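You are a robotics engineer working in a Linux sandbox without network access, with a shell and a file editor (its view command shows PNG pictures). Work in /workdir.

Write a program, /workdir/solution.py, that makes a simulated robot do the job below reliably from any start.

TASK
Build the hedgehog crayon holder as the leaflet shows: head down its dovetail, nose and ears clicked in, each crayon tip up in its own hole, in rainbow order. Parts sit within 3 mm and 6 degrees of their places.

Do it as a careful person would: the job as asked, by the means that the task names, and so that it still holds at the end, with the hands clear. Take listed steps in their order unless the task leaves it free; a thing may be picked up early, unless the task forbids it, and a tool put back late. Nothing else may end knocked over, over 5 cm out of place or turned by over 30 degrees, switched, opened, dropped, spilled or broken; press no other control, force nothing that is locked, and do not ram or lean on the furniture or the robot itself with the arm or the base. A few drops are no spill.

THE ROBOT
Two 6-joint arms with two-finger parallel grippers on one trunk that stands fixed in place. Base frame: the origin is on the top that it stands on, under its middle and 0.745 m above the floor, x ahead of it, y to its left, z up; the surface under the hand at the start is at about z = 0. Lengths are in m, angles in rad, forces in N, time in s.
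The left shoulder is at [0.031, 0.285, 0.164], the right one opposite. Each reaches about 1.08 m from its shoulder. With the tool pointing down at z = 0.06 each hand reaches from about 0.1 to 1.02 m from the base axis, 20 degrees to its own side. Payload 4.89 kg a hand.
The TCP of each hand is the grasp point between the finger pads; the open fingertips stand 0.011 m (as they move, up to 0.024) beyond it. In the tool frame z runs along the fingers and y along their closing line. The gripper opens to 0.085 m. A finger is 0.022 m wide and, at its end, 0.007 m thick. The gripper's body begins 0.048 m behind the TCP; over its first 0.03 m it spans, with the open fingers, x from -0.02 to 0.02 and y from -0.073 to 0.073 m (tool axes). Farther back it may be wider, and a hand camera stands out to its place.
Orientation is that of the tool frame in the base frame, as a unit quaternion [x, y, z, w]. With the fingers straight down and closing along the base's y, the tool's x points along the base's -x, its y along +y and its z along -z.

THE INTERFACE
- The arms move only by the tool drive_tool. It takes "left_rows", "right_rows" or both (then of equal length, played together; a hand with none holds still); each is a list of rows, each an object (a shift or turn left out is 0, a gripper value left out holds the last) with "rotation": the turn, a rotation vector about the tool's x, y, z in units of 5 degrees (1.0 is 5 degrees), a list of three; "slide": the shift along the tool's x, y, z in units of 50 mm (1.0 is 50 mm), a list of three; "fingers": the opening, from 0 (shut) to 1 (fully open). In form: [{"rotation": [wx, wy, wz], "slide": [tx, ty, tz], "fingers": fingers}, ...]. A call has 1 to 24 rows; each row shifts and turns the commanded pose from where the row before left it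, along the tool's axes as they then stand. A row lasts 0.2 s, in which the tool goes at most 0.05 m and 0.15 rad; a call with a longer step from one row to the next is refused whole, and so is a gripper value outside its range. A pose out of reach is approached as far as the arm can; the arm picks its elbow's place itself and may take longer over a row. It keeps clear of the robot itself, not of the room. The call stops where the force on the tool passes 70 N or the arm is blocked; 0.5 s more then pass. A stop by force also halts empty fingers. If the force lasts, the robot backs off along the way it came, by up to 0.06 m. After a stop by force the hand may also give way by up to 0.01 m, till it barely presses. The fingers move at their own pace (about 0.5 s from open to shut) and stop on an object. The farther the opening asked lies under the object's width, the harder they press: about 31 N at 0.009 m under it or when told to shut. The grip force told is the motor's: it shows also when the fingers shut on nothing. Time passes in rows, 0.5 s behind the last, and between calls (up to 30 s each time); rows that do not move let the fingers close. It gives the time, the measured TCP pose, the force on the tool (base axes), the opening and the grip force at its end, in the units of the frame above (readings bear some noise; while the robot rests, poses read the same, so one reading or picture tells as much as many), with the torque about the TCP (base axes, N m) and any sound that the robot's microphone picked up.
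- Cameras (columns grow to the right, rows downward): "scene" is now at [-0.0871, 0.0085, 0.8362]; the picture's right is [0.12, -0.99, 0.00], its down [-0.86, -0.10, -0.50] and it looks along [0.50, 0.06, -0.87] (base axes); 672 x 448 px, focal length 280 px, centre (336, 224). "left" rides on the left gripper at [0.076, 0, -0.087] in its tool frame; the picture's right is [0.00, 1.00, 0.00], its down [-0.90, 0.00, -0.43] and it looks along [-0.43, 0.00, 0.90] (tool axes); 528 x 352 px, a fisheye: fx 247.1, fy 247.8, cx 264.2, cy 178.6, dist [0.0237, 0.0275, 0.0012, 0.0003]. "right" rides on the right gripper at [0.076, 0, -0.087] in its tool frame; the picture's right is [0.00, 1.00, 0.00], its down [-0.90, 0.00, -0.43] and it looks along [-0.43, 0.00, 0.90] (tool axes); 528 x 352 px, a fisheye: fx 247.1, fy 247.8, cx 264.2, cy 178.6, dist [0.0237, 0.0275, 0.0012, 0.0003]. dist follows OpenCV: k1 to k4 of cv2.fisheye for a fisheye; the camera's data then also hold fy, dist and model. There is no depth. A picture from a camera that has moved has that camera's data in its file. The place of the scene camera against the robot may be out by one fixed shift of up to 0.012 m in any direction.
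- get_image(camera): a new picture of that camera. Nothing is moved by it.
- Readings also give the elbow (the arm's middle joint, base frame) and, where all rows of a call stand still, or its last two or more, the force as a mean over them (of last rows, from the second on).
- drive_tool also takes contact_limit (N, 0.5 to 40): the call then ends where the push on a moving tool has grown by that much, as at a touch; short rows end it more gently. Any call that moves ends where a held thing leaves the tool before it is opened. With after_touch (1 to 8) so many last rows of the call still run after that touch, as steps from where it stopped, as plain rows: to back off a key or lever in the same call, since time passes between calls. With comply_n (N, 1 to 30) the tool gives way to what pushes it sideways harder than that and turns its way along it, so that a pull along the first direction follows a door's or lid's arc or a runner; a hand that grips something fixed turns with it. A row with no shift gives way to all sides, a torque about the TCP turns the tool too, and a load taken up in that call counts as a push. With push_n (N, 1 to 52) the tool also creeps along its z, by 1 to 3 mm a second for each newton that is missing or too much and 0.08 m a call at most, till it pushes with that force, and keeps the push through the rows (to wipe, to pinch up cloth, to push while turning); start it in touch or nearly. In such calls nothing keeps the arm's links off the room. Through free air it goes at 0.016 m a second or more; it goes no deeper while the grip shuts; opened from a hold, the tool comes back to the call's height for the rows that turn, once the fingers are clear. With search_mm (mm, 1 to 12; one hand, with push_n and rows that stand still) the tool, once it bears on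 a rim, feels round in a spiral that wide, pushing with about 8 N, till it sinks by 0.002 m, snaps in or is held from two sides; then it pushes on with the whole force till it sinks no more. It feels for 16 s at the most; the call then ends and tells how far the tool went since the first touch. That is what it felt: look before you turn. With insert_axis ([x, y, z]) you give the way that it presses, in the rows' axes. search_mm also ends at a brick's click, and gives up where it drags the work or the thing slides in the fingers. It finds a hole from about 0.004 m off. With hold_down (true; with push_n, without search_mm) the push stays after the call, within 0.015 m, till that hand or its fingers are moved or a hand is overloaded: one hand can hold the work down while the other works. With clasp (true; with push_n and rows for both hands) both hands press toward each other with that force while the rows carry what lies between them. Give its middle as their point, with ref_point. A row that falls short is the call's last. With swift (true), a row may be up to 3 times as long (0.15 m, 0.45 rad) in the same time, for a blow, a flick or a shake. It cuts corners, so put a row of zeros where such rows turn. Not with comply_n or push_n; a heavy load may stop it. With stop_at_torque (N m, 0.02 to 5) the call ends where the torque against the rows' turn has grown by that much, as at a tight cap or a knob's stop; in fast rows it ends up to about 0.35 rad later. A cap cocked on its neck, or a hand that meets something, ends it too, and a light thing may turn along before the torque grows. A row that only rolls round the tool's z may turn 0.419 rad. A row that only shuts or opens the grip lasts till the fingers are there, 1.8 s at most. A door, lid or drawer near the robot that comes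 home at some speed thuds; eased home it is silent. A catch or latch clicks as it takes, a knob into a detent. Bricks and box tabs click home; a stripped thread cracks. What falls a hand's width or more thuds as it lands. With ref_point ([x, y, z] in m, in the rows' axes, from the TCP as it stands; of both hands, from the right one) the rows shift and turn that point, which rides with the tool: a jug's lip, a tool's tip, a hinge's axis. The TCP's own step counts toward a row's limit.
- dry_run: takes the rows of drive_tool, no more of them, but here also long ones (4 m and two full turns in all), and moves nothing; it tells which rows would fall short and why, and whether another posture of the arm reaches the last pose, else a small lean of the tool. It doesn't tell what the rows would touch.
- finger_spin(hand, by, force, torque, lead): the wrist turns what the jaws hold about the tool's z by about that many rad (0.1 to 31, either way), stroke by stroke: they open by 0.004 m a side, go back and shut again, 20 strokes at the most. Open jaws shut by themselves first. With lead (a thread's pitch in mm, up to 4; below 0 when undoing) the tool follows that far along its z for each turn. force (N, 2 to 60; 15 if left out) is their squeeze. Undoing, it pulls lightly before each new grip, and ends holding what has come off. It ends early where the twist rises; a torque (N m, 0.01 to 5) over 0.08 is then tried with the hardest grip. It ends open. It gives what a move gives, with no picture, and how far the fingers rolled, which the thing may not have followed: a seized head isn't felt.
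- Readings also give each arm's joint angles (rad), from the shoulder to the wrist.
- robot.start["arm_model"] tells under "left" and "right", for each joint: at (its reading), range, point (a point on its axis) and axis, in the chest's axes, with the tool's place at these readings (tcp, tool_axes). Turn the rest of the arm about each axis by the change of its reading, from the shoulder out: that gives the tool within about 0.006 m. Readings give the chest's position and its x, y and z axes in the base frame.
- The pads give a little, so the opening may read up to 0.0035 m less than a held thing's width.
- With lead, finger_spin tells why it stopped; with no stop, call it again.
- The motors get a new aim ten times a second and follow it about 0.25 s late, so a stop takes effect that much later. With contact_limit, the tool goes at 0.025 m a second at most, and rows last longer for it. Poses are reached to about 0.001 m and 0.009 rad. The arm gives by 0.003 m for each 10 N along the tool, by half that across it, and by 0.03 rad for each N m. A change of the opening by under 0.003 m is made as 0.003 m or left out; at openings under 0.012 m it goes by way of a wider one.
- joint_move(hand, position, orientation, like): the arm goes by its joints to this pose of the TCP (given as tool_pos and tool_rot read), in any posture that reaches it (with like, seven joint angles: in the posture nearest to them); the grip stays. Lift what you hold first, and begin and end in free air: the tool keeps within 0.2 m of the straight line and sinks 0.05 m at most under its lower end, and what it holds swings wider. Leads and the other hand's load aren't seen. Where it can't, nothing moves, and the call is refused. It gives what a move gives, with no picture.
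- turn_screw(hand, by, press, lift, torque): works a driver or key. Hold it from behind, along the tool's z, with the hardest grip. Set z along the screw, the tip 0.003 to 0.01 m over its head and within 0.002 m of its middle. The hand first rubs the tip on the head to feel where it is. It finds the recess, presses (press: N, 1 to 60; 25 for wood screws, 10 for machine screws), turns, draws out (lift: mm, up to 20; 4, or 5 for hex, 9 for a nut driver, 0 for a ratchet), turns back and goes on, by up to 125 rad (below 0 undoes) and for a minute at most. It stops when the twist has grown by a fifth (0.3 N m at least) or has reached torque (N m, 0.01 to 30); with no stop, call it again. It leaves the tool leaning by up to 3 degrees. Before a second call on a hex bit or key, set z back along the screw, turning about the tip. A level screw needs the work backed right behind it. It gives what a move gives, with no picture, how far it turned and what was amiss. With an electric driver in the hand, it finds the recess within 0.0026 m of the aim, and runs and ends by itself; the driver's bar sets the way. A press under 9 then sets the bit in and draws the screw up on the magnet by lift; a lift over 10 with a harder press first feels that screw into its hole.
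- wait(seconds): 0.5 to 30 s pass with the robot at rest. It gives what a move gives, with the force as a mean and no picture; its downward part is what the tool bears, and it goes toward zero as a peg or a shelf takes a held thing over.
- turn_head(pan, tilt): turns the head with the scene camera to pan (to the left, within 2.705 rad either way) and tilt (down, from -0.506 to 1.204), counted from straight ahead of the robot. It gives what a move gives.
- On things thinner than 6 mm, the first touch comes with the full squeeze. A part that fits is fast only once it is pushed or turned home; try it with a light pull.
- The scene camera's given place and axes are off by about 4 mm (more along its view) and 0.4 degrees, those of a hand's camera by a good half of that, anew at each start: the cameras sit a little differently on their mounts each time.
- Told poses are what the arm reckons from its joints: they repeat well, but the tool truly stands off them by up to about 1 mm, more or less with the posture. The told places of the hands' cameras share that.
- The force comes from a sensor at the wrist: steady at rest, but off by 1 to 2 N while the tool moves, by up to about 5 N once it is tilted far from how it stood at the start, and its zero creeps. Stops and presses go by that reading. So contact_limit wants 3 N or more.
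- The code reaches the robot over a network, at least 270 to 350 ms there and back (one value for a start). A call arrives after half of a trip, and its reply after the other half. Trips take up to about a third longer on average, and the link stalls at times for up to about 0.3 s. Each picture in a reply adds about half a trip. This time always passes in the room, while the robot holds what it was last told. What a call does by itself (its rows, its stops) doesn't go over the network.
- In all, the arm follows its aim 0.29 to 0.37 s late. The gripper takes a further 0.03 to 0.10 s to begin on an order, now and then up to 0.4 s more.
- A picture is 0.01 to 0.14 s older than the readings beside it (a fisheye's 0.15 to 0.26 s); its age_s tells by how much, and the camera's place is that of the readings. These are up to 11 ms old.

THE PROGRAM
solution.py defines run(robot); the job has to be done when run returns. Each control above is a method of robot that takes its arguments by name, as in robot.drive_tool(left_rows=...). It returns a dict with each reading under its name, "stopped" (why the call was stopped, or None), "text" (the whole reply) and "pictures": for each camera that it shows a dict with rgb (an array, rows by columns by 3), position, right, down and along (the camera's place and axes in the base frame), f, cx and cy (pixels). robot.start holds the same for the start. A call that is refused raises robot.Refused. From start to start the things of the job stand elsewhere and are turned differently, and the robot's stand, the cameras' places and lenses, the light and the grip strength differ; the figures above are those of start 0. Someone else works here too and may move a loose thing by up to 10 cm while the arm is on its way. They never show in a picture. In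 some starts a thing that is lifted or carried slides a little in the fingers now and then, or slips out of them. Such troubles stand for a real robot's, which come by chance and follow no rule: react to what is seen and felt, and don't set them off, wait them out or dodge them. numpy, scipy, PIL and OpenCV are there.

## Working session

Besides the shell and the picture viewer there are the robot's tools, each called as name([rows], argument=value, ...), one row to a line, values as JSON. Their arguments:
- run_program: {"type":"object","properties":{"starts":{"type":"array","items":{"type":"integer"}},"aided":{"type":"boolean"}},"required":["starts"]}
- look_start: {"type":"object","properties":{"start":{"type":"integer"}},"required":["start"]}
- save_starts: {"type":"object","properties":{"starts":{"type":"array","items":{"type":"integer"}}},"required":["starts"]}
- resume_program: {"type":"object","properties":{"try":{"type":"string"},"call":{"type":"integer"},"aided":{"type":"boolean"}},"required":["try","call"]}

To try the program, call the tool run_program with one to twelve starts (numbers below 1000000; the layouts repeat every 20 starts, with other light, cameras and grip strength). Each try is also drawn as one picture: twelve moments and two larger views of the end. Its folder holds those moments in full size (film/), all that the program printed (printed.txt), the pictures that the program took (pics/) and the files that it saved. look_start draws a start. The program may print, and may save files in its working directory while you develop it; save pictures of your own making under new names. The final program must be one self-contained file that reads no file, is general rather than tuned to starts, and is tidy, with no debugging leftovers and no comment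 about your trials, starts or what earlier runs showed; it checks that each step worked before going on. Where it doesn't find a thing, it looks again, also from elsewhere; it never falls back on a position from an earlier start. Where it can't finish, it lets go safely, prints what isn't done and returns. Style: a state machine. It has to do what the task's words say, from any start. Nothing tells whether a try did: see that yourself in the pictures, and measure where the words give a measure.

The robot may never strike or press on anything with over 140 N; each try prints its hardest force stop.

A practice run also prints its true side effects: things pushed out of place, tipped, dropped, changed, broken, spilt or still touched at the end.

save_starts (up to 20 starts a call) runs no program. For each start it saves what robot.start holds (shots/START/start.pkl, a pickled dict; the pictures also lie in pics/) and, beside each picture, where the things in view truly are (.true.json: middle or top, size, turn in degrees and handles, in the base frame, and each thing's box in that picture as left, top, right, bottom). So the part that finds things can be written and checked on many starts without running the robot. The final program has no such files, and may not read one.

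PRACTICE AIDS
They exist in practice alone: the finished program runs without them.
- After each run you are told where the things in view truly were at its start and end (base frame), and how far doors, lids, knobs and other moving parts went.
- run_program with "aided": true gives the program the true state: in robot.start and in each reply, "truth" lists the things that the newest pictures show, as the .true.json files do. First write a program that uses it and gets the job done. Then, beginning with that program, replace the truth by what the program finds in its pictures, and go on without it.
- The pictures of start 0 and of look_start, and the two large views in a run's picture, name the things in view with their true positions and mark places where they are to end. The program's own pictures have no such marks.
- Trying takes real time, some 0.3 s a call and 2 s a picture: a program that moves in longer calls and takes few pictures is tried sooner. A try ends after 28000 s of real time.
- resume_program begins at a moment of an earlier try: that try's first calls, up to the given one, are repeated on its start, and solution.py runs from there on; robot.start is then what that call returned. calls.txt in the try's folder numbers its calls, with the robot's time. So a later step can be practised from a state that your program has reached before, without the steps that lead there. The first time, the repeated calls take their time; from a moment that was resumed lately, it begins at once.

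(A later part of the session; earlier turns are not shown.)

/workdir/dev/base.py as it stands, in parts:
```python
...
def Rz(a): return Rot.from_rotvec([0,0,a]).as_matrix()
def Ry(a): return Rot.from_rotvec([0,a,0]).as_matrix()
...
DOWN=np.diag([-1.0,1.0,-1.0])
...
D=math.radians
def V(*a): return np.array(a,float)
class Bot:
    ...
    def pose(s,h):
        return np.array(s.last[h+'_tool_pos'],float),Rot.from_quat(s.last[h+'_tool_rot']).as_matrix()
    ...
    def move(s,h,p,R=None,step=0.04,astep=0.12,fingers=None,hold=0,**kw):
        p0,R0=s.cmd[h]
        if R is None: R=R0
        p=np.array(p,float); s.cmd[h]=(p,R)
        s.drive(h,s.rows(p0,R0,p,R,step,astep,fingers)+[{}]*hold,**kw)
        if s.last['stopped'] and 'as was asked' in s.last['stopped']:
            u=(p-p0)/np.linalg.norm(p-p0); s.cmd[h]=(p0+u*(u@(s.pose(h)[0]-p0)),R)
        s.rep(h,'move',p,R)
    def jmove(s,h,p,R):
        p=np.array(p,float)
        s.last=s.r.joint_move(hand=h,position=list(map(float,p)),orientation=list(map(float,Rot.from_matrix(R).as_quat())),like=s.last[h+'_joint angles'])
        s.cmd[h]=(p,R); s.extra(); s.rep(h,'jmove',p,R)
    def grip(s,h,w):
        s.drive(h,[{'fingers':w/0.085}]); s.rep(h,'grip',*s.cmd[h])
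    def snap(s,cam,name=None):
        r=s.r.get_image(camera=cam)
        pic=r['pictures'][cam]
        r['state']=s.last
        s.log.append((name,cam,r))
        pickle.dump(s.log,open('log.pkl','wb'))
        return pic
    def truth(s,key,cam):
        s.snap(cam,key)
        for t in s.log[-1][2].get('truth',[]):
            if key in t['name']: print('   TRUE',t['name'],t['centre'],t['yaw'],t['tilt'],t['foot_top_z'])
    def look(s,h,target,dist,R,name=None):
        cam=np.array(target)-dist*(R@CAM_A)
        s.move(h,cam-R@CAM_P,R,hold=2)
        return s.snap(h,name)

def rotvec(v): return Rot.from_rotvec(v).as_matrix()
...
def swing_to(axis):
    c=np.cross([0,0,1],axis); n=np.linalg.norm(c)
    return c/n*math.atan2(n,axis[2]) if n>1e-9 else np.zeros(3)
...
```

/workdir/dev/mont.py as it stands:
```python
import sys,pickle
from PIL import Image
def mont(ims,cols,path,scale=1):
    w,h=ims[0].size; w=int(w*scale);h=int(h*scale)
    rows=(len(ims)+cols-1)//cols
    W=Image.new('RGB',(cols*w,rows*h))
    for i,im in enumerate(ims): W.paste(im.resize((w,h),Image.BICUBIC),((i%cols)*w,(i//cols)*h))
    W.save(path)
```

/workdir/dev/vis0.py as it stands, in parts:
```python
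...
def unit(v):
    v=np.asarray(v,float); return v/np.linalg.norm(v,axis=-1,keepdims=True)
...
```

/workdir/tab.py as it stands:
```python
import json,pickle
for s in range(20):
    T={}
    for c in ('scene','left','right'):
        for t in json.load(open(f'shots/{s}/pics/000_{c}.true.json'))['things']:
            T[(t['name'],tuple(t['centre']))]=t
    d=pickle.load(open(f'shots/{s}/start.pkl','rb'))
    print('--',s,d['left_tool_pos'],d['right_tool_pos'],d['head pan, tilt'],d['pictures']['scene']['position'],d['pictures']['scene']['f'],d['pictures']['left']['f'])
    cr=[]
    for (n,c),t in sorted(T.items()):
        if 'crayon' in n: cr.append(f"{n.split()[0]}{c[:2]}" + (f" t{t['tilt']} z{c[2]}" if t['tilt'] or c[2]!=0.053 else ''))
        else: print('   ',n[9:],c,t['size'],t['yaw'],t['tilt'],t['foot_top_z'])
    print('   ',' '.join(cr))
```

View /workdir/start0/pics/000_scene.png

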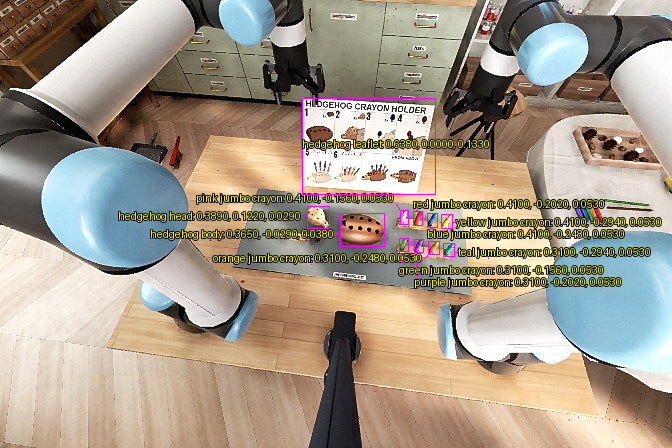

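View /workdir/v/all.png

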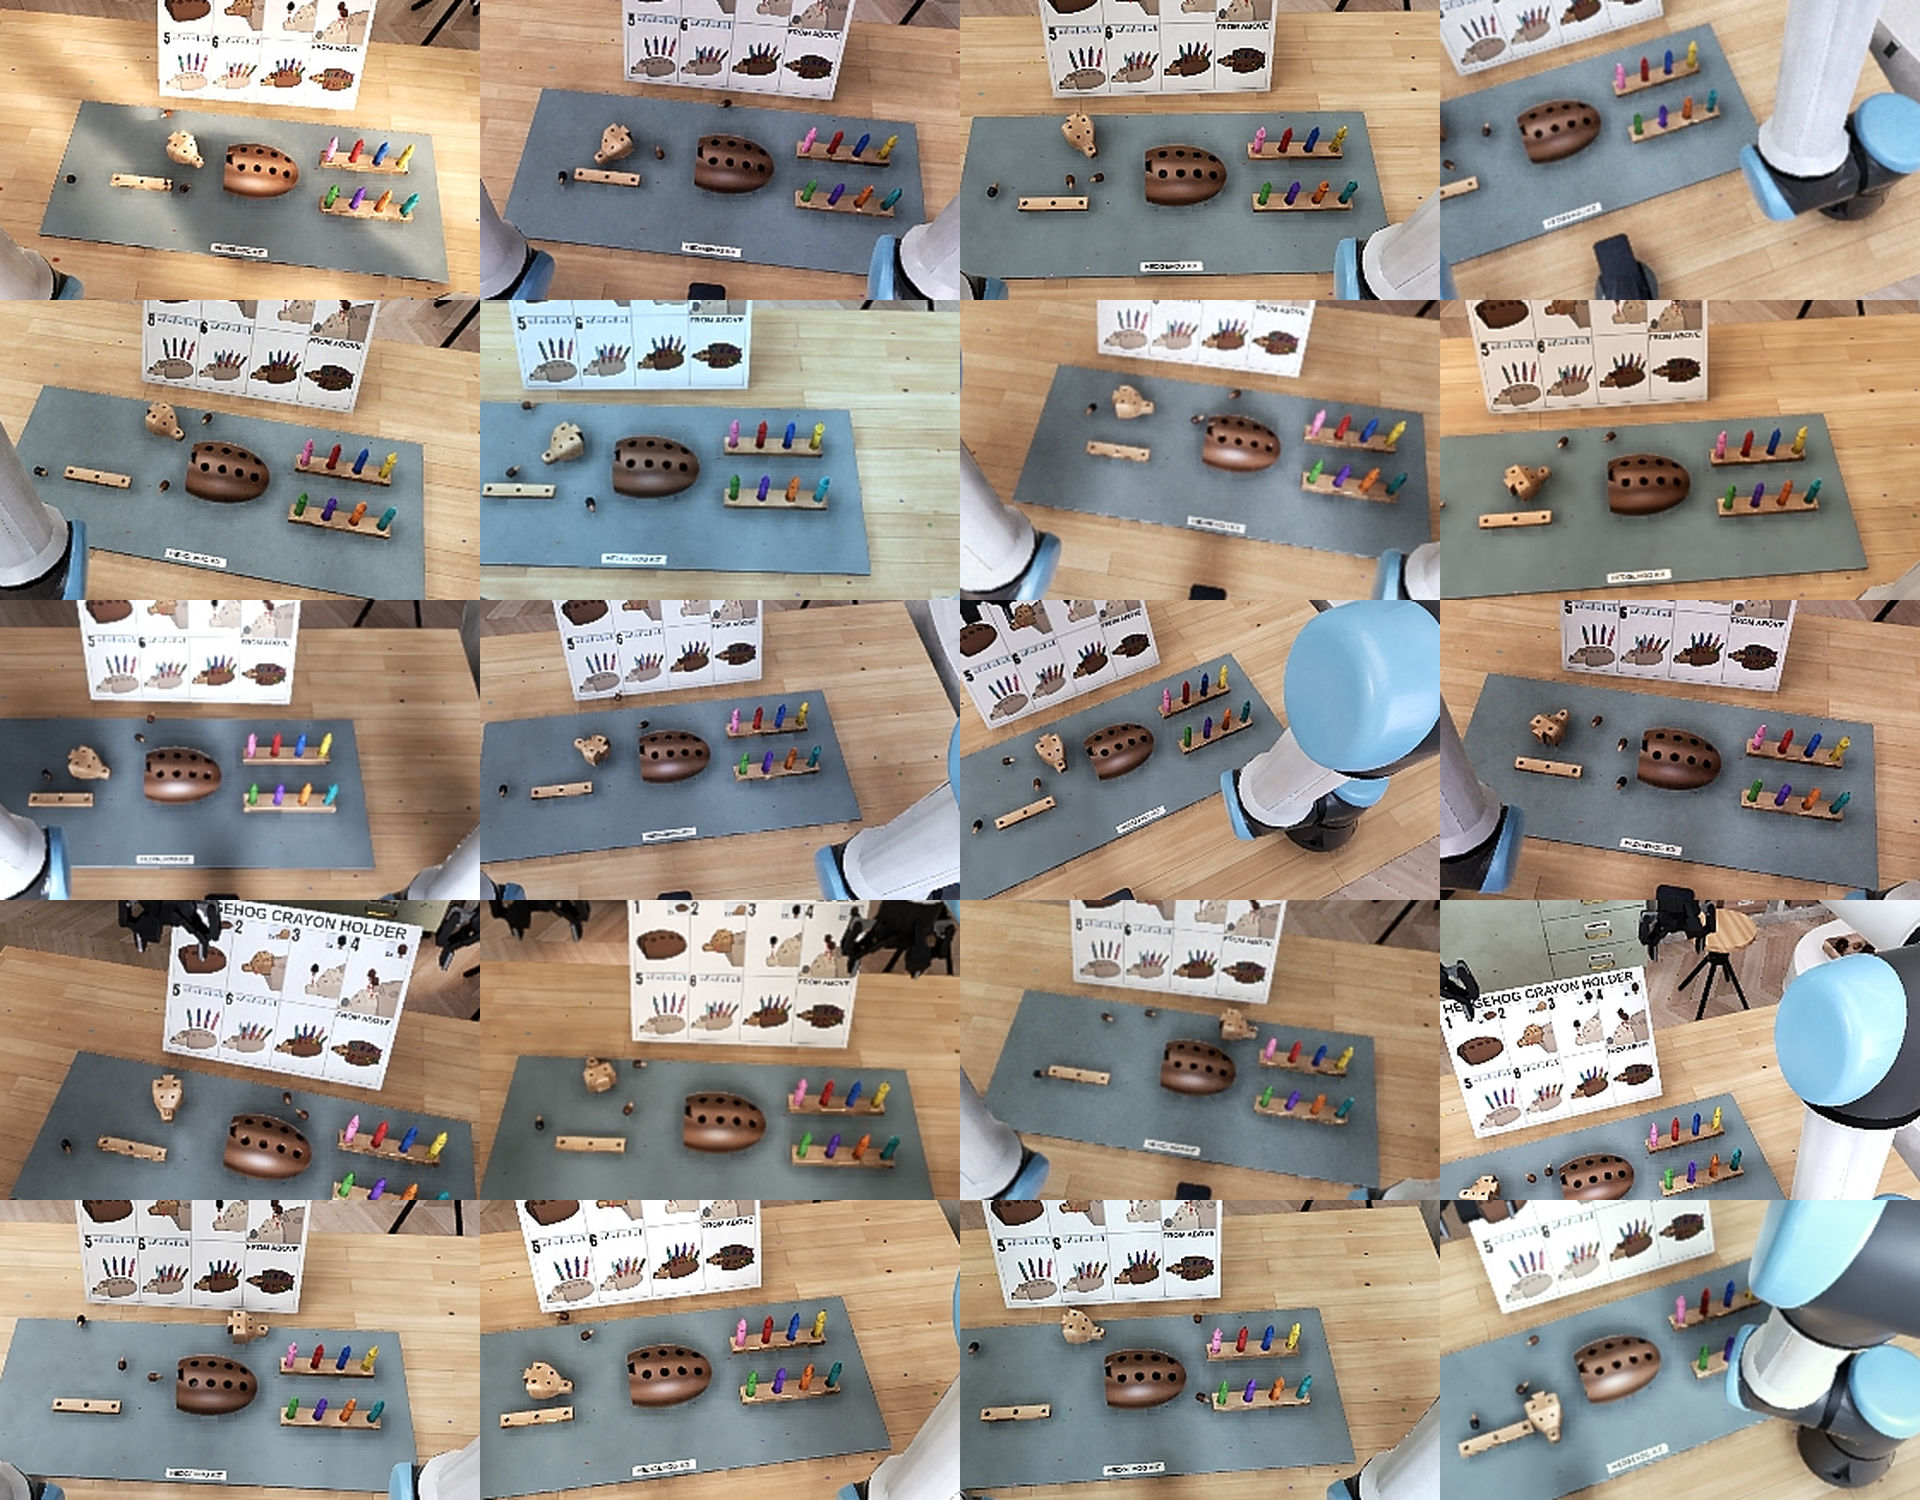

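```bash
cd /workdir; python3 tab.py; cat shots/0/pics/*scene.true.json | head -c 6000; ls runs/009_start0 runs/009_start0/*/ | head -60; cat dev/leaf.py
```

```text
-- 0 [0.5302, 0.1829, 0.3711] [0.5007, -0.2536, 0.3595] [0.115, 1.045] [-0.0871  0.0085  0.8362] 279.7 247.1
    body (0.365, -0.029, 0.038) [0.141, 0.111, 0.058] -90.0 0 [0.009, 0.067]
    ear (0.313, 0.114, 0.016) [0.014, 0.014, 0.026] 139.0 90 [0.009, 0.024]
    ear (0.48, 0.18, 0.016) [0.014, 0.014, 0.026] -58.0 90 [0.009, 0.024]
    head (0.389, 0.122, 0.029) [0.076, 0.054, 0.04] 57.0 0 [0.009, 0.049]
    leaflet (0.638, 0.0, 0.133) [0.42, 0.193, 0.265] -89.0 0 [0.0, 0.265]
    nose (0.305, 0.341, 0.016) [0.014, 0.014, 0.026] 93.0 90 [0.009, 0.024]
    blue(0.41, -0.248) green(0.31, -0.156) orange(0.31, -0.248) pink(0.41, -0.156) purple(0.31, -0.202) red(0.41, -0.202) teal(0.31, -0.294) yellow(0.41, -0.294)
-- 1 [0.5887, 0.1656, 0.3351] [0.6524, -0.3925, 0.307] [0.105, 1.1] [-0.0913  0.0072  0.8323] 286.5 247.1
    body (0.315, -0.029, 0.038) [0.141, 0.111, 0.058] -90.0 0 [0.009, 0.067]
    ear (0.325, 0.113, 0.016) [0.014, 0.014, 0.026] -155.0 90 [0.009, 0.024]
    ear (0.447, 0.001, 0.016) [0.014, 0.014, 0.026] -110.0 90 [0.009, 0.024]
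    head (0.324, 0.201, 0.029) [0.076, 0.054, 0.04] -40.0 0 [0.009, 0.049]
    leaflet (0.585, 0.0, 0.133) [0.42, 0.193, 0.265] -90.0 0 [0.0, 0.265]
    nose (0.255, 0.28, 0.016) [0.014, 0.014, 0.026] -171.0 90 [0.009, 0.024]
    blue(0.36, -0.248) green(0.26, -0.156) orange(0.26, -0.248) pink(0.36, -0.156) purple(0.26, -0.202) red(0.36, -0.202) teal(0.26, -0.294) yellow(0.36, -0.294)
-- 2 [0.5104, 0.233, 0.3253] [0.5758, -0.3454, 0.3298] [-0.016, 1.084] [-0.0896 -0.0011  0.8335] 303.9 247.1
    body (0.315, -0.029, 0.038) [0.141, 0.111, 0.058] -90.0 0 [0.009, 0.067]
    ear (0.306, 0.174, 0.016) [0.014, 0.014, 0.026] 14.0 90 [0.009, 0.024]
    ear (0.312, 0.129, 0.016) [0.014, 0.014, 0.026] -70.0 90 [0.009, 0.024]
    head (0.391, 0.155, 0.029) [0.076, 0.054, 0.04] 31.0 0 [0.009, 0.049]
    leaflet (0.593, 0.015, 0.133) [0.42, 0.193, 0.265] -89.0 0 [0.0, 0.265]
    nose (0.293, 0.307, 0.016) [0.014, 0.014, 0.026] -21.0 90 [0.009, 0.024]
    blue(0.36, -0.248) green(0.26, -0.156) orange(0.26, -0.248) pink(0.36, -0.156) purple(0.26, -0.202) red(0.36, -0.202) teal(0.26, -0.294) yellow(0.36, -0.294)
-- 3 [0.5749, 0.3038, 0.3015] [0.6687, -0.2895, 0.264] [-0.34, 1.201] [-0.1027 -0.0202  0.8258] 284.3 247.1
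    ear (0.313, 0.231, 0.016) [0.014, 0.014, 0.026] 33.0 90 [0.009, 0.024]
    ear (0.359, 0.154, 0.016) [0.014, 0.014, 0.026] 160.0 90 [0.009, 0.024]
    head (0.397, 0.249, 0.029) [0.076, 0.054, 0.04] 168.0 0 [0.009, 0.049]
    leaflet (0.594, -0.028, 0.133) [0.42, 0.193, 0.265] -89.0 0 [0.0, 0.265]
    nose (0.308, 0.28, 0.016) [0.014, 0.014, 0.026] 13.0 90 [0.009, 0.024]
    blue(0.36, -0.198) green(0.26, -0.106) orange(0.26, -0.198) pink(0.36, -0.106) purple(0.26, -0.152) red(0.36, -0.152) teal(0.26, -0.244) yellow(0.36, -0.244)
-- 4 [0.6156, 0.4422, 0.3659] [0.553, -0.0924, 0.3096] [0.185, 1.044] [-0.0877  0.0135  0.8364] 306.3 247.1
    body (0.365, 0.072, 0.038) [0.141, 0.111, 0.058] -90.0 0 [0.009, 0.067]
    ear (0.318, 0.181, 0.016) [0.014, 0.014, 0.026] -20.0 90 [0.009, 0.024]
    ear (0.474, 0.135, 0.016) [0.014, 0.014, 0.026] -21.0 90 [0.009, 0.024]
    head (0.443, 0.204, 0.029) [0.076, 0.054, 0.04] 61.0 0 [0.009, 0.049]
    kit board (0.345, 0.1, 0.013) [0.74, 0.31, 0.025] -90.0 0 [0.0, 0.025]
    leaflet (0.644, 0.073, 0.133) [0.42, 0.193, 0.265] -90.0 0 [0.0, 0.265]
    nose (0.306, 0.402, 0.016) [0.014, 0.014, 0.026] -100.0 90 [0.009, 0.024]
    blue(0.41, -0.148) green(0.31, -0.056) orange(0.31, -0.148) pink(0.41, -0.056) purple(0.31, -0.102) red(0.41, -0.102) teal(0.31, -0.194) yellow(0.41, -0.194)
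-- 5 [0.5206, 0.2094, 0.3338] [0.5347, -0.168, 0.2911] [0.033, 1.052] [-0.0871  0.0025  0.8357] 322.0 247.1
    body (0.365, 0.071, 0.038) [0.141, 0.111, 0.058] -90.0 0 [0.009, 0.067]
    ear (0.352, 0.316, 0.016) [0.014, 0.014, 0.026] 133.0 90 [0.009, 0.024]
    ear (0.488, 0.314, 0.016) [0.014, 0.014, 0.026] 97.0 90 [0.009, 0.024]
    head (0.398, 0.239, 0.029) [0.076, 0.054, 0.04] -49.0 0 [0.009, 0.049]
    kit board (0.345, 0.1, 0.013) [0.74, 0.31, 0.025] -90.0 0 [0.0, 0.025]
    leaflet (0.635, 0.128, 0.133) [0.42, 0.193, 0.265] -88.0 0 [0.0, 0.265]
    nose (0.293, 0.177, 0.016) [0.014, 0.014, 0.026] -154.0 90 [0.009, 0.024]
    blue(0.41, -0.148) green(0.31, -0.056) orange(0.31, -0.148) pink(0.41, -0.056) purple(0.31, -0.102) red(0.41, -0.102) teal(0.31, -0.194) yellow(0.41, -0.194)
-- 6 [0.5519, 0.2203, 0.274] [0.6184, -0.3745, 0.3656] [0.166, 1.1] [-0.0919  0.0115  0.8324] 288.8 247.1
    body (0.365, -0.029, 0.038) [0.141, 0.111, 0.058] -90.0 0 [0.009, 0.067]
    ear (0.409, 0.065, 0.016) [0.014, 0.014, 0.026] 124.0 90 [0.009, 0.024]
    ear (0.478, -0.001, 0.016) [0.014, 0.014, 0.026] -54.0 90 [0.009, 0.024]
    head (0.419, 0.191, 0.029) [0.076, 0.054, 0.04] 92.0 0 [0.009, 0.049]
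    kit board (0.345, 0.0, 0.013) [0.74, 0.31, 0.025] -90.0 0 [0.0, 0.025]
    leaflet (0.645, 0.087, 0.133) [0.42, 0.193, 0.265] -89.0 0 [0.0, 0.265]
    nose (0.399, 0.272, 0.016) [0.014, 0.014, 0.026] 148.0 90 [0.009, 0.024]
    blue(0.41, -0.248) green(0.31, -0.156) orange(0.31, -0.248) pink(0.41, -0.156) purple(0.31, -0.202) red(0.41, -0.202) teal(0.31, -0.294) yellow(0.41, -0.294)
-- 7 [0.538, 0.1594, 0.3675] [0.525, -0.1968, 0.3438] [-0.073, 1.025] [-0.0852 -0.0055  0.8378] 313.9 247.1
    body (0.365, -0.029, 0.038) [0.141, 0.111, 0.058] -90.0 0 [0.009, 0.067]
    ear (0.464, 0.124, 0.016) [0.014, 0.014, 0.026] -36.0 90 [0.009, 0.024]
    ear (0.469, 0.038, 0.016) [0.014, 0.014, 0.026] -48.0 90 [0.009, 0.024]
    head (0.387, 0.179, 0.029) [0.076, 0.054, 0.04] 122.0 0 [0.009, 0.049]
    kit board (0.345, 0.0, 0.013) [0.74, 0.31, 0.025] -90.0 0 [0.0, 0.025]
    leaflet (0.645, 0.058, 0.133) [0.42, 0.193, 0.265] -90.0 0 [0.0, 0.265]
    nose (0.351, 0.335, 0.016) [0.014, 0.014, 0.026] -76.0 90 [0.009, 0.024]
    blue(0.41, -0.248) green(0.31, -0.156) orange(0.31, -0.248) pink(0.41, -0.156) purple(0.31, -0.202) red(0.41, -0.202) teal(0.31, -0.294) yellow(0.41, -0.294)
-- 8 [0.5772, 0.392, 0.2666] [0.5465, -0.1253, 0.3199] [0.007, 1.08] [-8.940e-02  5.000e-04  8.336e-01] 276.8 247.1
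    body (0.315, 0.072, 0.038) [0.141, 0.111, 0.058] -90.0 0 [0.009, 0.067]
    ear (0.398, 0.163, 0.016) [0.014, 0.014, 0.026] 52.0 90 [0.009, 0.024]
    ear (0.448, 0.144, 0.016) [0.014, 0.014, 0.026] 166.0 90 [0.009, 0.024]
    head (0.332, 0.25, 0.029) [0.076, 0.054, 0.04] 69.0 0 [0.009, 0.049]
    leaflet (0.592, 0.065, 0.133) [0.42, 0.193, 0.265] -91.0 0 [0.0, 0.265]
    nose (0.316, 0.335, 0.016) [0.014, 0.014, 0.026] -138.0 90 [0.009, 0.024]
    blue(0.36, -0.148) green(0.26, -0.056) orange(0.26, -0.148) pink(0.36, -0.056) purple(0.26, -0.102) red(0.36, -0.102) teal(0.26, -0.194) yellow(0.36, -0.194)
-- 9 [0.5988, 0.2295, 0.3098] [0.5079, -0.238, 0.3346] [-0.131, 1.068] [-0.089  -0.0093  0.8346] 268.3 247.1
    body (0.365, -0.029, 0.038) [0.141, 0.111, 0.058] -90.0 0 [0.009, 0.067]
    ear (0.448, 0.033, 0.016) [0.014, 0.014, 0.026] -63.0 90 [0.009, 0.024]
    ear (0.535, 0.082, 0.011) [0.014, 0.014, 0.026] -107.0 130 [-0.005, 0.027]
    head (0.401, 0.141, 0.029) [0.076, 0.054, 0.04] -125.0 0 [0.009, 0.049]
    kit board (0.345, 0.0, 0.013) [0.74, 0.31, 0.025] -90.0 0 [0.0, 0.025]
    leaflet (0.639, -0.03, 0.133) [0.42, 0.193, 0.265] -89.0 0 [0.0, 0.265]
    nose (0.328, 0.314, 0.016) [0.014, 0.014, 0.026] 179.0 90 [0.009, 0.024]
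    blue(0.41, -0.248) green(0.31, -0.156) orange(0.31, -0.248) pink(0.41, -0.156) purple(0.31, -0.202) red(0.41, -0.202) teal(0.31, -0.294) yellow(0.41, -0.294)
-- 10 [0.5605, 0.025, 0.2656] [0.4922, -0.3837, 0.3206] [-0.457, 1.096] [-0.0977 -0.0306  0.8326] 256.5 247.1
    body (0.365, -0.129, 0.038) [0.141, 0.111, 0.058] -90.0 0 [0.009, 0.067]
    ear (0.363, 0.061, 0.016) [0.014, 0.014, 0.026] -16.0 90 [0.009, 0.024]
    ear (0.443, 0.098, 0.016) [0.014, 0.014, 0.026] 80.0 90 [0.009, 0.024]
    head (0.409, 0.006, 0.029) [0.076, 0.054, 0.04] 7.0 0 [0.009, 0.049]
    kit board (0.345, -0.1, 0.013) [0.74, 0.31, 0.025] -90.0 0 [0.0, 0.025]
    leaflet (0.642, -0.093, 0.133) [0.42, 0.193, 0.265] -89.0 0 [0.0, 0.265]
    nose (0.329, 0.193, 0.016) [0.014, 0.014, 0.026] 140.0 90 [0.009, 0.024]
    blue(0.41, -0.348) green(0.31, -0.256) orange(0.31, -0.348) pink(0.41, -0.256) purple(0.31, -0.302) red(0.41, -0.302) teal(0.31, -0.394) yellow(0.41, -0.394)
-- 11 [0.6515, 0.3322, 0.2891] [0.5174, -0.2163, 0.3633] [0.154, 1.11] [-0.0925  0.0106  0.8317] 299.2 247.1
    ear (0.33, 0.13, 0.016) [0.014, 0.014, 0.026] -11.0 90 [0.009, 0.024]
    ear (0.369, 0.186, 0.016) [0.014, 0.014, 0.026] -23.0 90 [0.009, 0.024]
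    head (0.346, 0.26, 0.029) [0.076, 0.054, 0.04] 155.0 0 [0.009, 0.049]
    leaflet (0.585, 0.072, 0.133) [0.42, 0.193, 0.265] -88.0 0 [0.0, 0.265]
    nose (0.255, 0.119, 0.016) [0.014, 0.014, 0.026] 155.0 90 [0.009, 0.024]
    blue(0.36, -0.198) green(0.26, -0.106) orange(0.26, -0.198) pink(0.36, -0.106) purple(0.26, -0.152) red(0.36, -0.152) teal(0.26, -0.244) yellow(0.36, -0.244)
-- 12 [0.5171, 0.2172, 0.2936] [0.5901, -0.2335, 0.2837] [0.22, 0.929] [-0.0801  0.0178  0.8453] 317.7 247.1
    body (0.365, 0.021, 0.038) [0.141, 0.111, 0.058] -90.0 0 [0.009, 0.067]
    ear (0.447, -0.024, 0.016) [0.014, 0.014, 0.026] -115.0 90 [0.009, 0.024]
    ear (0.473, 0.006, 0.016) [0.014, 0.014, 0.026] 12.0 90 [0.009, 0.024]
    head (0.417, 0.214, 0.029) [0.076, 0.054, 0.04] 14.0 0 [0.009, 0.049]
    kit board (0.345, 0.05, 0.013) [0.74, 0.31, 0.025] -90.0 0 [0.0, 0.025]
    leaflet (0.635, 0.05, 0.133) [0.42, 0.193, 0.265] -90.0 0 [0.0, 0.265]
    nose (0.295, 0.36, 0.016) [0.014, 0.014, 0.026] -134.0 90 [0.009, 0.024]
    blue(0.41, -0.198) green(0.31, -0.106) orange(0.31, -0.198) pink(0.41, -0.106) purple(0.31, -0.152) red(0.41, -0.152) teal(0.31, -0.244) yellow(0.41, -0.244)
-- 13 [0.5646, 0.2686, 0.2615] [0.5004, -0.2533, 0.2677] [0.042, 0.956] [-0.0802  0.0033  0.843 ] 310.0 247.1
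    body (0.365, -0.029, 0.038) [0.141, 0.111, 0.058] -90.0 0 [0.009, 0.067]
    ear (0.387, 0.144, 0.016) [0.014, 0.014, 0.026] 159.0 90 [0.009, 0.024]
    ear (0.483, 0.134, 0.016) [0.014, 0.014, 0.026] 90.0 90 [0.009, 0.024]
    head (0.458, 0.209, 0.029) [0.076, 0.054, 0.04] -152.0 0 [0.009, 0.049]
    kit board (0.345, 0.0, 0.013) [0.74, 0.31, 0.025] -90.0 0 [0.0, 0.025]
    leaflet (0.644, -0.054, 0.133) [0.42, 0.193, 0.265] -90.0 0 [0.0, 0.265]
    nose (0.351, 0.296, 0.016) [0.014, 0.014, 0.026] 14.0 90 [0.009, 0.024]
    blue(0.41, -0.248) green(0.31, -0.156) orange(0.31, -0.248) pink(0.41, -0.156) purple(0.31, -0.202) red(0.41, -0.202) teal(0.31, -0.294) yellow(0.41, -0.294)
-- 14 [0.5426, 0.1436, 0.3389] [0.5197, -0.2102, 0.3263] [0.164, 1.094] [-0.0913  0.0114  0.8328] 272.5 247.1
    body (0.315, 0.021, 0.038) [0.141, 0.111, 0.058] -90.0 0 [0.009, 0.067]
    ear (0.403, 0.227, 0.016) [0.014, 0.014, 0.026] 67.0 90 [0.009, 0.024]
    ear (0.427, 0.14, 0.016) [0.014, 0.014, 0.026] 86.0 90 [0.009, 0.024]
    head (0.419, -0.043, 0.029) [0.076, 0.054, 0.04] 84.0 0 [0.009, 0.049]
    kit board (0.295, 0.05, 0.013) [0.74, 0.31, 0.025] -90.0 0 [0.0, 0.025]
    leaflet (0.591, 0.114, 0.133) [0.42, 0.193, 0.265] -89.0 0 [0.0, 0.265]
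    nose (0.256, 0.326, 0.016) [0.014, 0.014, 0.026] -75.0 90 [0.009, 0.024]
    blue(0.36, -0.198) green(0.26, -0.106) orange(0.26, -0.198) pink(0.36, -0.106) purple(0.26, -0.152) red(0.36, -0.152) teal(0.26, -0.244) yellow(0.36, -0.244)
-- 15 [0.5371, 0.1624, 0.3523] [0.639, -0.2737, 0.3258] [-0.288, 0.84] [-0.0761 -0.0249  0.8529] 264.6 247.1
    body (0.365, -0.029, 0.038) [0.141, 0.111, 0.058] -90.0 0 [0.009, 0.067]
    ear (0.411, 0.101, 0.016) [0.014, 0.014, 0.026] -138.0 90 [0.009, 0.024]
    ear (0.417, 0.064, 0.016) [0.014, 0.014, 0.026] 169.0 90 [0.009, 0.024]
    head (0.403, 0.199, 0.029) [0.076, 0.054, 0.04] -105.0 0 [0.009, 0.049]
    kit board (0.345, 0.0, 0.013) [0.74, 0.31, 0.025] -90.0 0 [0.0, 0.025]
    leaflet (0.64, -0.006, 0.133) [0.42, 0.193, 0.265] -91.0 0 [0.0, 0.265]
    nose (0.368, 0.28, 0.016) [0.014, 0.014, 0.026] -92.0 90 [0.009, 0.024]
    blue(0.41, -0.248) green(0.31, -0.156) orange(0.31, -0.248) pink(0.41, -0.156) purple(0.31, -0.202) red(0.41, -0.202) teal(0.31, -0.294) yellow(0.41, -0.294)
-- 16 [0.5239, 0.2013, 0.3663] [0.574, -0.332, 0.3006] [0.049, 1.066] [-0.0884  0.0035  0.8347] 294.8 247.1
    body (0.315, 0.021, 0.038) [0.141, 0.111, 0.058] -90.0 0 [0.009, 0.067]
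    ear (0.327, 0.136, 0.016) [0.014, 0.014, 0.026] 91.0 90 [0.009, 0.024]
    ear (0.352, 0.199, 0.016) [0.014, 0.014, 0.026] -175.0 90 [0.009, 0.024]
    head (0.435, -0.03, 0.029) [0.076, 0.054, 0.04] 92.0 0 [0.009, 0.049]
    leaflet (0.586, 0.081, 0.133) [0.42, 0.193, 0.265] -91.0 0 [0.0, 0.265]
    nose (0.441, 0.292, 0.016) [0.014, 0.014, 0.026] -176.0 90 [0.009, 0.024]
    blue(0.36, -0.198) green(0.26, -0.106) orange(0.26, -0.198) pink(0.36, -0.106) purple(0.26, -0.152) red(0.36, -0.152) teal(0.26, -0.244) yellow(0.36, -0.244)
-- 17 [0.5426, 0.2487, 0.3184] [0.5611, -0.2221, 0.3149] [-0.122, 1.04] [-0.0867 -0.009   0.8366] 315.2 247.1
    body (0.365, -0.029, 0.038) [0.141, 0.111, 0.058] -90.0 0 [0.009, 0.067]
    ear (0.468, 0.113, 0.016) [0.014, 0.014, 0.026] 120.0 90 [0.009, 0.024]
    ear (0.523, 0.159, 0.007) [0.014, 0.014, 0.026] -24.0 90 [0.0, 0.015]
    head (0.374, 0.177, 0.029) [0.076, 0.054, 0.04] 75.0 0 [0.009, 0.049]
    kit board (0.345, 0.0, 0.013) [0.74, 0.31, 0.025] -90.0 0 [0.0, 0.025]
    leaflet (0.637, -0.011, 0.133) [0.42, 0.193, 0.265] -89.0 0 [0.0, 0.265]
    nose (0.381, 0.328, 0.016) [0.014, 0.014, 0.026] -89.0 90 [0.009, 0.024]
    blue(0.41, -0.248) green(0.31, -0.156) orange(0.31, -0.248) pink(0.41, -0.156) purple(0.31, -0.202) red(0.41, -0.202) teal(0.31, -0.294) yellow(0.41, -0.294)
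-- 18 [0.5266, 0.1941, 0.3611] [0.537, -0.1625, 0.2657] [-0.07, 1.077] [-0.0892 -0.0049  0.8339] 295.5 247.1
    body (0.315, 0.021, 0.038) [0.141, 0.111, 0.058] -90.0 0 [0.009, 0.067]
    ear (0.27, -0.075, 0.016) [0.014, 0.014, 0.026] 60.0 90 [0.009, 0.024]
    ear (0.439, -0.081, 0.016) [0.014, 0.014, 0.026] -180.0 90 [0.009, 0.024]
    head (0.423, 0.134, 0.029) [0.076, 0.054, 0.04] 76.0 0 [0.009, 0.049]
    kit board (0.295, 0.05, 0.013) [0.74, 0.31, 0.025] -90.0 0 [0.0, 0.025]
    leaflet (0.588, 0.078, 0.133) [0.42, 0.193, 0.265] -91.0 0 [0.0, 0.265]
    nose (0.4, 0.339, 0.016) [0.014, 0.014, 0.026] 158.0 90 [0.009, 0.024]
    blue(0.36, -0.198) green(0.26, -0.106) orange(0.26, -0.198) pink(0.36, -0.106) purple(0.26, -0.152) red(0.36, -0.152) teal(0.26, -0.244) yellow(0.36, -0.244)
-- 19 [0.4749, 0.0095, 0.2691] [0.4417, -0.5548, 0.2902] [-0.367, 1.087] [-0.0945 -0.0251  0.8333] 315.9 247.1
    body (0.315, -0.129, 0.038) [0.141, 0.111, 0.058] -90.0 0 [0.009, 0.067]
    ear (0.336, 0.039, 0.016) [0.014, 0.014, 0.026] 119.0 90 [0.009, 0.024]
    ear (0.418, 0.0, 0.016) [0.014, 0.014, 0.026] -70.0 90 [0.009, 0.024]
    head (0.263, 0.014, 0.029) [0.076, 0.054, 0.04] 1.0 0 [0.009, 0.049]
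    kit board (0.295, -0.1, 0.013) [0.74, 0.31, 0.025] -90.0 0 [0.0, 0.025]
    leaflet (0.593, -0.177, 0.133) [0.42, 0.193, 0.265] -91.0 0 [0.0, 0.265]
    nose (0.305, 0.127, 0.016) [0.014, 0.014, 0.026] -8.0 90 [0.009, 0.024]
    blue(0.36, -0.348) green(0.26, -0.256) orange(0.26, -0.348) pink(0.36, -0.256) purple(0.26, -0.302) red(0.36, -0.302) teal(0.26, -0.394) yellow(0.36, -0.394)
{"time_s": 0.0, "things": [{"name": "hedgehog head", "centre": [0.389, 0.122, 0.029], "size": [0.076, 0.054, 0.04], "yaw": 57.0, "tilt": 0, "foot_top_z": [0.009, 0.049], "box": [307, 206, 329, 228]}, {"name": "red jumbo crayon", "centre": [0.41, -0.202, 0.053], "size": [0.014, 0.014, 0.088], "yaw": -90.0, "tilt": 0, "foot_top_z": [0.009, 0.097], "box": [413, 211, 422, 225]}, {"name": "orange jumbo crayon", "centre": [0.31, -0.248, 0.053], "size": [0.014, 0.014, 0.088], "yaw": -90.0, "tilt": 0, "foot_top_z": [0.009, 0.097], "box": [428, 241, 439, 254]}, {"name": "yellow jumbo crayon", "centre": [0.41, -0.294, 0.053], "size": [0.014, 0.014, 0.088], "yaw": -90.0, "tilt": 0, "foot_top_z": [0.009, 0.097], "box": [441, 214, 452, 228]}, {"name": "green jumbo crayon", "centre": [0.31, -0.156, 0.053], "size": [0.014, 0.014, 0.088], "yaw": -90.0, "tilt": 0, "foot_top_z": [0.009, 0.097], "box": [399, 238, 408, 251]}, {"name": "teal jumbo crayon", "centre": [0.31, -0.294, 0.053], "size": [0.014, 0.014, 0.088], "yaw": -90.0, "tilt": 0, "foot_top_z": [0.009, 0.097], "box": [443, 243, 454, 256]}, {"name": "blue jumbo crayon", "centre": [0.41, -0.248, 0.053], "size": [0.014, 0.014, 0.088], "yaw": -90.0, "tilt": 0, "foot_top_z": [0.009, 0.097], "box": [427, 213, 437, 227]}, {"name": "purple jumbo crayon", "centre": [0.31, -0.202, 0.053], "size": [0.014, 0.014, 0.088], "yaw": -90.0, "tilt": 0, "foot_top_z":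 [0.009, 0.097], "box": [414, 239, 423, 252]}, {"name": "pink jumbo crayon", "centre": [0.41, -0.156, 0.053], "size": [0.014, 0.014, 0.088], "yaw": -90.0, "tilt": 0, "foot_top_z": [0.009, 0.097], "box": [400, 210, 408, 224]}, {"name": "hedgehog nose", "centre": [0.305, 0.341, 0.016], "size": [0.014, 0.014, 0.026], "yaw": 93.0, "tilt": 90, "foot_top_z": [0.009, 0.024]}, {"name": "hedgehog ear", "centre": [0.313, 0.114, 0.016], "size": [0.014, 0.014, 0.026], "yaw": 139.0, "tilt": 90, "foot_top_z": [0.009, 0.024]}, {"name": "hedgehog ear", "centre": [0.48, 0.18, 0.016], "size": [0.014, 0.014, 0.026], "yaw": -58.0, "tilt": 90, "foot_top_z": [0.009, 0.024]}, {"name": "hedgehog leaflet", "centre": [0.638, 0.0, 0.133], "size": [0.42, 0.193, 0.265], "yaw": -89.0, "tilt": 0, "foot_top_z": [0.0, 0.265], "box": [302, 98, 435, 194]}, {"name": "hedgehog body", "centre": [0.365, -0.029, 0.038], "size": [0.141, 0.111, 0.058], "yaw": -90.0, "tilt": 0, "foot_top_z": [0.009, 0.067], "box": [340, 213, 384, 246]}]}runs/009_start0:
calls.txt
film
film.png
log.pkl
pics
printed.txt
solution.py

runs/009_start0/film/:
00_105s.png
01_119s.png
02_126s.png
03_141s.png
04_161s.png
05_170s.png
06_191s.png
07_201s.png
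08_224s.png
09_252s.png
10_267s.png
11_288s.png

runs/009_start0/pics/:
130_left.json
130_left.png
136_left.json
136_left.png
150_left.json
150_left.png
159_left.json
159_left.png
161_right.json
161_right.png
164_left.json
164_left.png
178_left.json
178_left.png
182_left.json
182_left.png
196_left.json
196_left.png
204_left.json
204_left.png
206_right.json
206_right.png
209_left.json
209_left.png
222_left.json
222_left.png
224_left.json
224_left.png
227_left.json
227_left.png
from geo import *
from mont import *
L=pickle.load(open('../runs/003_start0/log.pkl','rb'))
d,_,_=pickle.load(open('ba1.pkl','rb'))
cams=[Cam(r['pictures'][c],d) for n,c,r in L]
def rect(c,o,ex,ey,W,H,s):
    u,v=np.meshgrid((np.arange(W)-W/2)*s,(np.arange(H)-H/2)*s)
    uv=c.proj(o+u[...,None]*ex+v[...,None]*ey).astype(np.float32)
    return cv2.remap(c.rgb,uv[...,0],uv[...,1],cv2.INTER_CUBIC)
a=np.radians(55)
ims=[]
for i,y in ((5,-0.15),(6,-0.05),(8,0.15)):
    im=rect(cams[i],np.array([0.585,y,0.07]),np.array([0.015,-1,0]),-np.array([np.cos(a),0,np.sin(a)]),660,660,0.00018)
    ims.append(Image.fromarray(im))
mont(ims,3,'../v/a.png',1)
```

```bash
cd /workdir/dev; python3 leaf.py; cd ..; cp v/a.png v/leaf.png
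```

```text
(no output)
```

View /workdir/v/leaf.png

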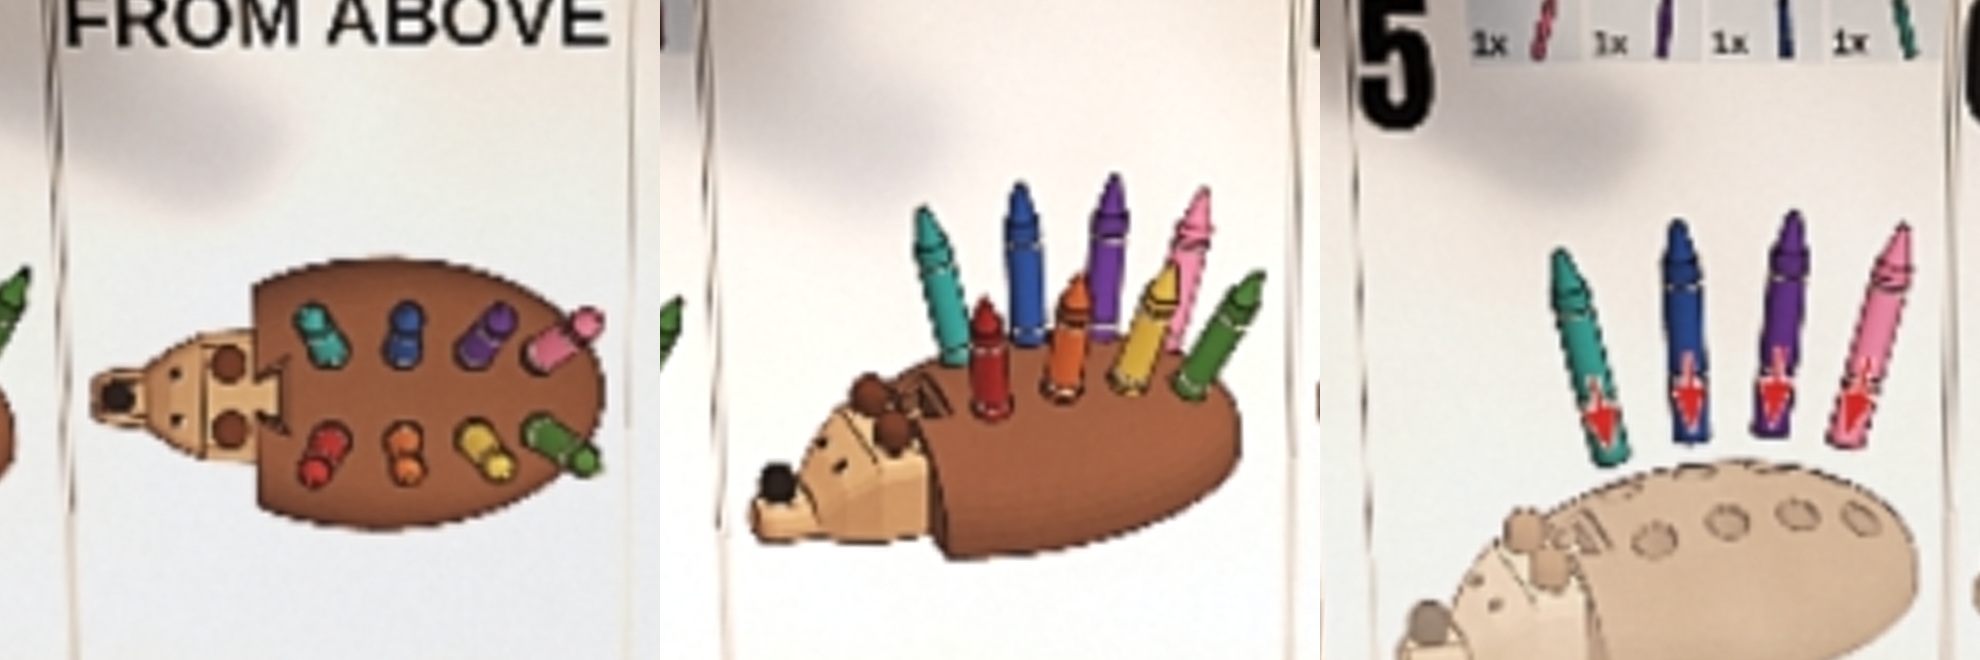

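View /workdir/runs/009_start0/film.png

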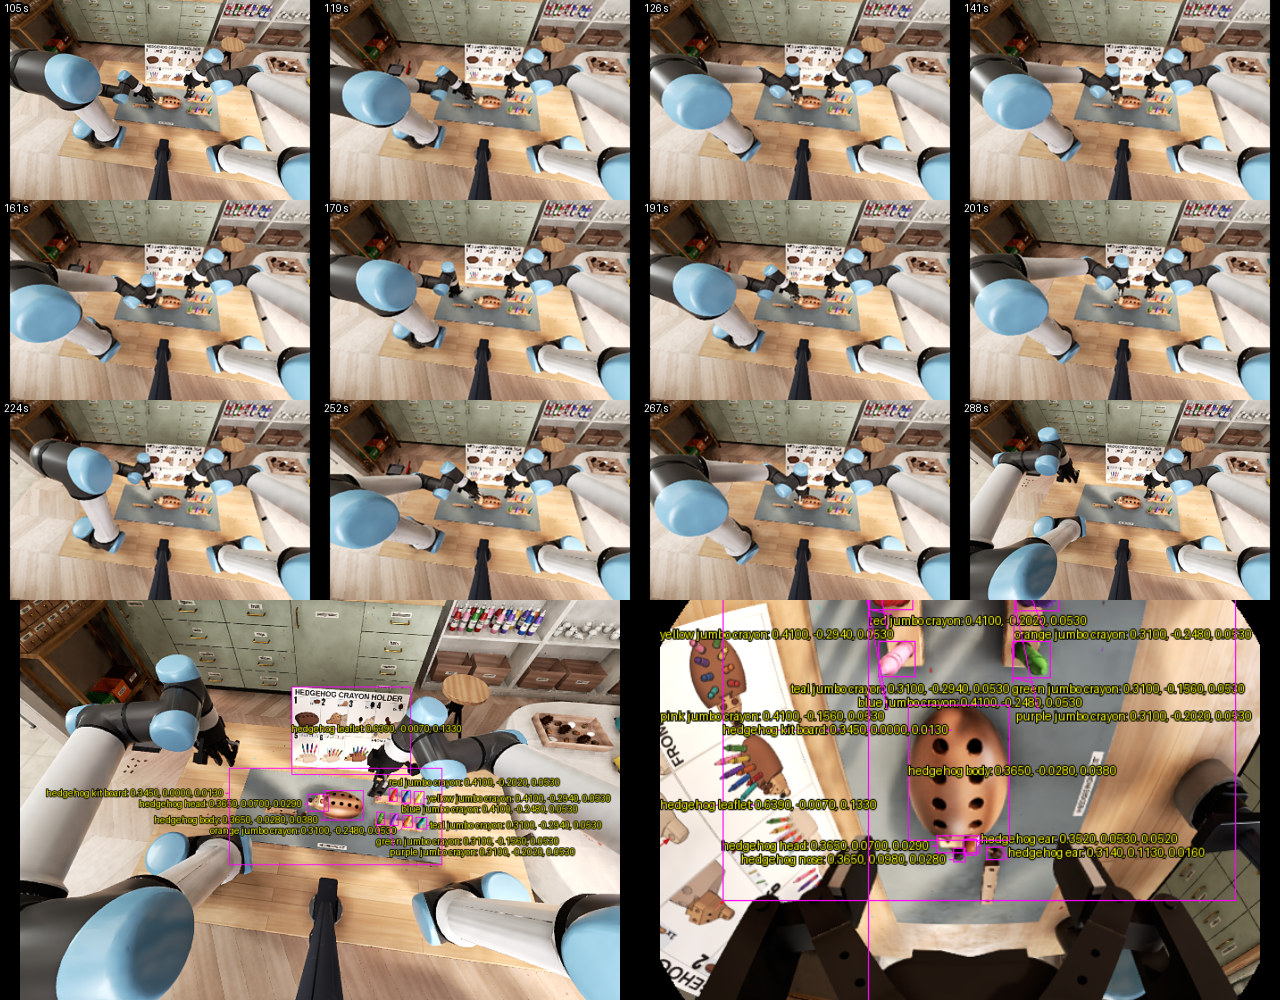

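```bash
cd /workdir; cat > dev/e8.py <<'EOF'
HOLES=[(18.65,11.6,62.0,-7.4),(18.7,-18.4,63.2,1),(17.7,-47.4,59.2,9.8),(15.7,-74.3,48.9,17.8)]
def crayon(b,h,name,xy,side,i,dy):
    lat,y,z,t=HOLES[i]
    hole=V(.3651+side*lat*1e-3,y*1e-3+dy,z*1e-3); ax=unit([side*math.tan(D(12.8)),-math.tan(D(t)),1])
    R=Rz(D(90))@DOWN; L=0.046+0.024
    g=V(xy[0],xy[1],0.009+L)
    b.jmove(h,g+[0,0,.07],R,fingers=.035/.085,hold=2); b.snap(h,'pre')
    b.move(h,g); b.grip(h,0)
    b.move(h,g+[0,0,.09],step=.02,hold=2); b.snap(h,'held')
    R=rotvec(swing_to(ax))@R
    t=hole+ax*L
    b.jmove(h,t+ax*.03,R); b.move(h,t+ax*.006,hold=2); b.snap(h,'over')
    for d in (.004,.010,.016,.022,.028,.034):
        b.move(h,t-ax*d,contact_limit=5,step=.003,hold=0)
        if b.last['stopped']: break
    print('DEPTH',name,((t-b.pose(h)[0])@ax*1000).round(1))
    b.truth(name,h)
    b.grip(h,.024); b.move(h,t+ax*.04,hold=2); b.truth(name,h)
def run(robot):
    b=Bot(robot); h='right'
    b.truth('body',h)
    b.move(h,[.38,-.15,.2])
    dy=0.0
    crayon(b,h,'pink',(.41,-.156),1,3,dy)
    crayon(b,h,'purple',(.31,-.202),1,2,dy)
    crayon(b,h,'blue',(.41,-.248),1,1,dy)
    crayon(b,h,'teal',(.31,-.294),1,0,dy)
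    crayon(b,h,'green',(.31,-.156),-1,3,dy)
    crayon(b,h,'yellow',(.41,-.294),-1,2,dy)
    crayon(b,h,'orange',(.31,-.248),-1,1,dy)
    crayon(b,h,'red',(.41,-.202),-1,0,dy)
    b.jmove(h,[.365,-.05,.22],Rz(D(90))@DOWN)
    b.look(h,[0.365,-0.03,0.08],0.22,Rz(D(90))@Ry(D(25))@DOWN,'done')
    b.look(h,[0.365,-0.03,0.08],0.22,Rz(D(90))@Ry(D(-20))@DOWN,'done')
    b.jmove(h,[.365,-.05,.22],Rz(D(0))@DOWN)
    b.look(h,[0.365,-0.03,0.08],0.22,Rz(D(0))@Ry(D(25))@DOWN,'done')
    b.look(h,[0.365,-0.03,0.08],0.22,Rz(D(0))@Ry(D(-20))@DOWN,'done')
EOF
cat dev/base.py dev/start0.py dev/vis0.py dev/e8.py > solution.py; sed -n 184,190p runs/009_start0/calls.txt | cut -c1-200
```

```text
184 279.9 s drive_tool
185 280.3 s get_image
186 284.6 s drive_tool
187 285.0 s get_image
188 288.1 s drive_tool
```

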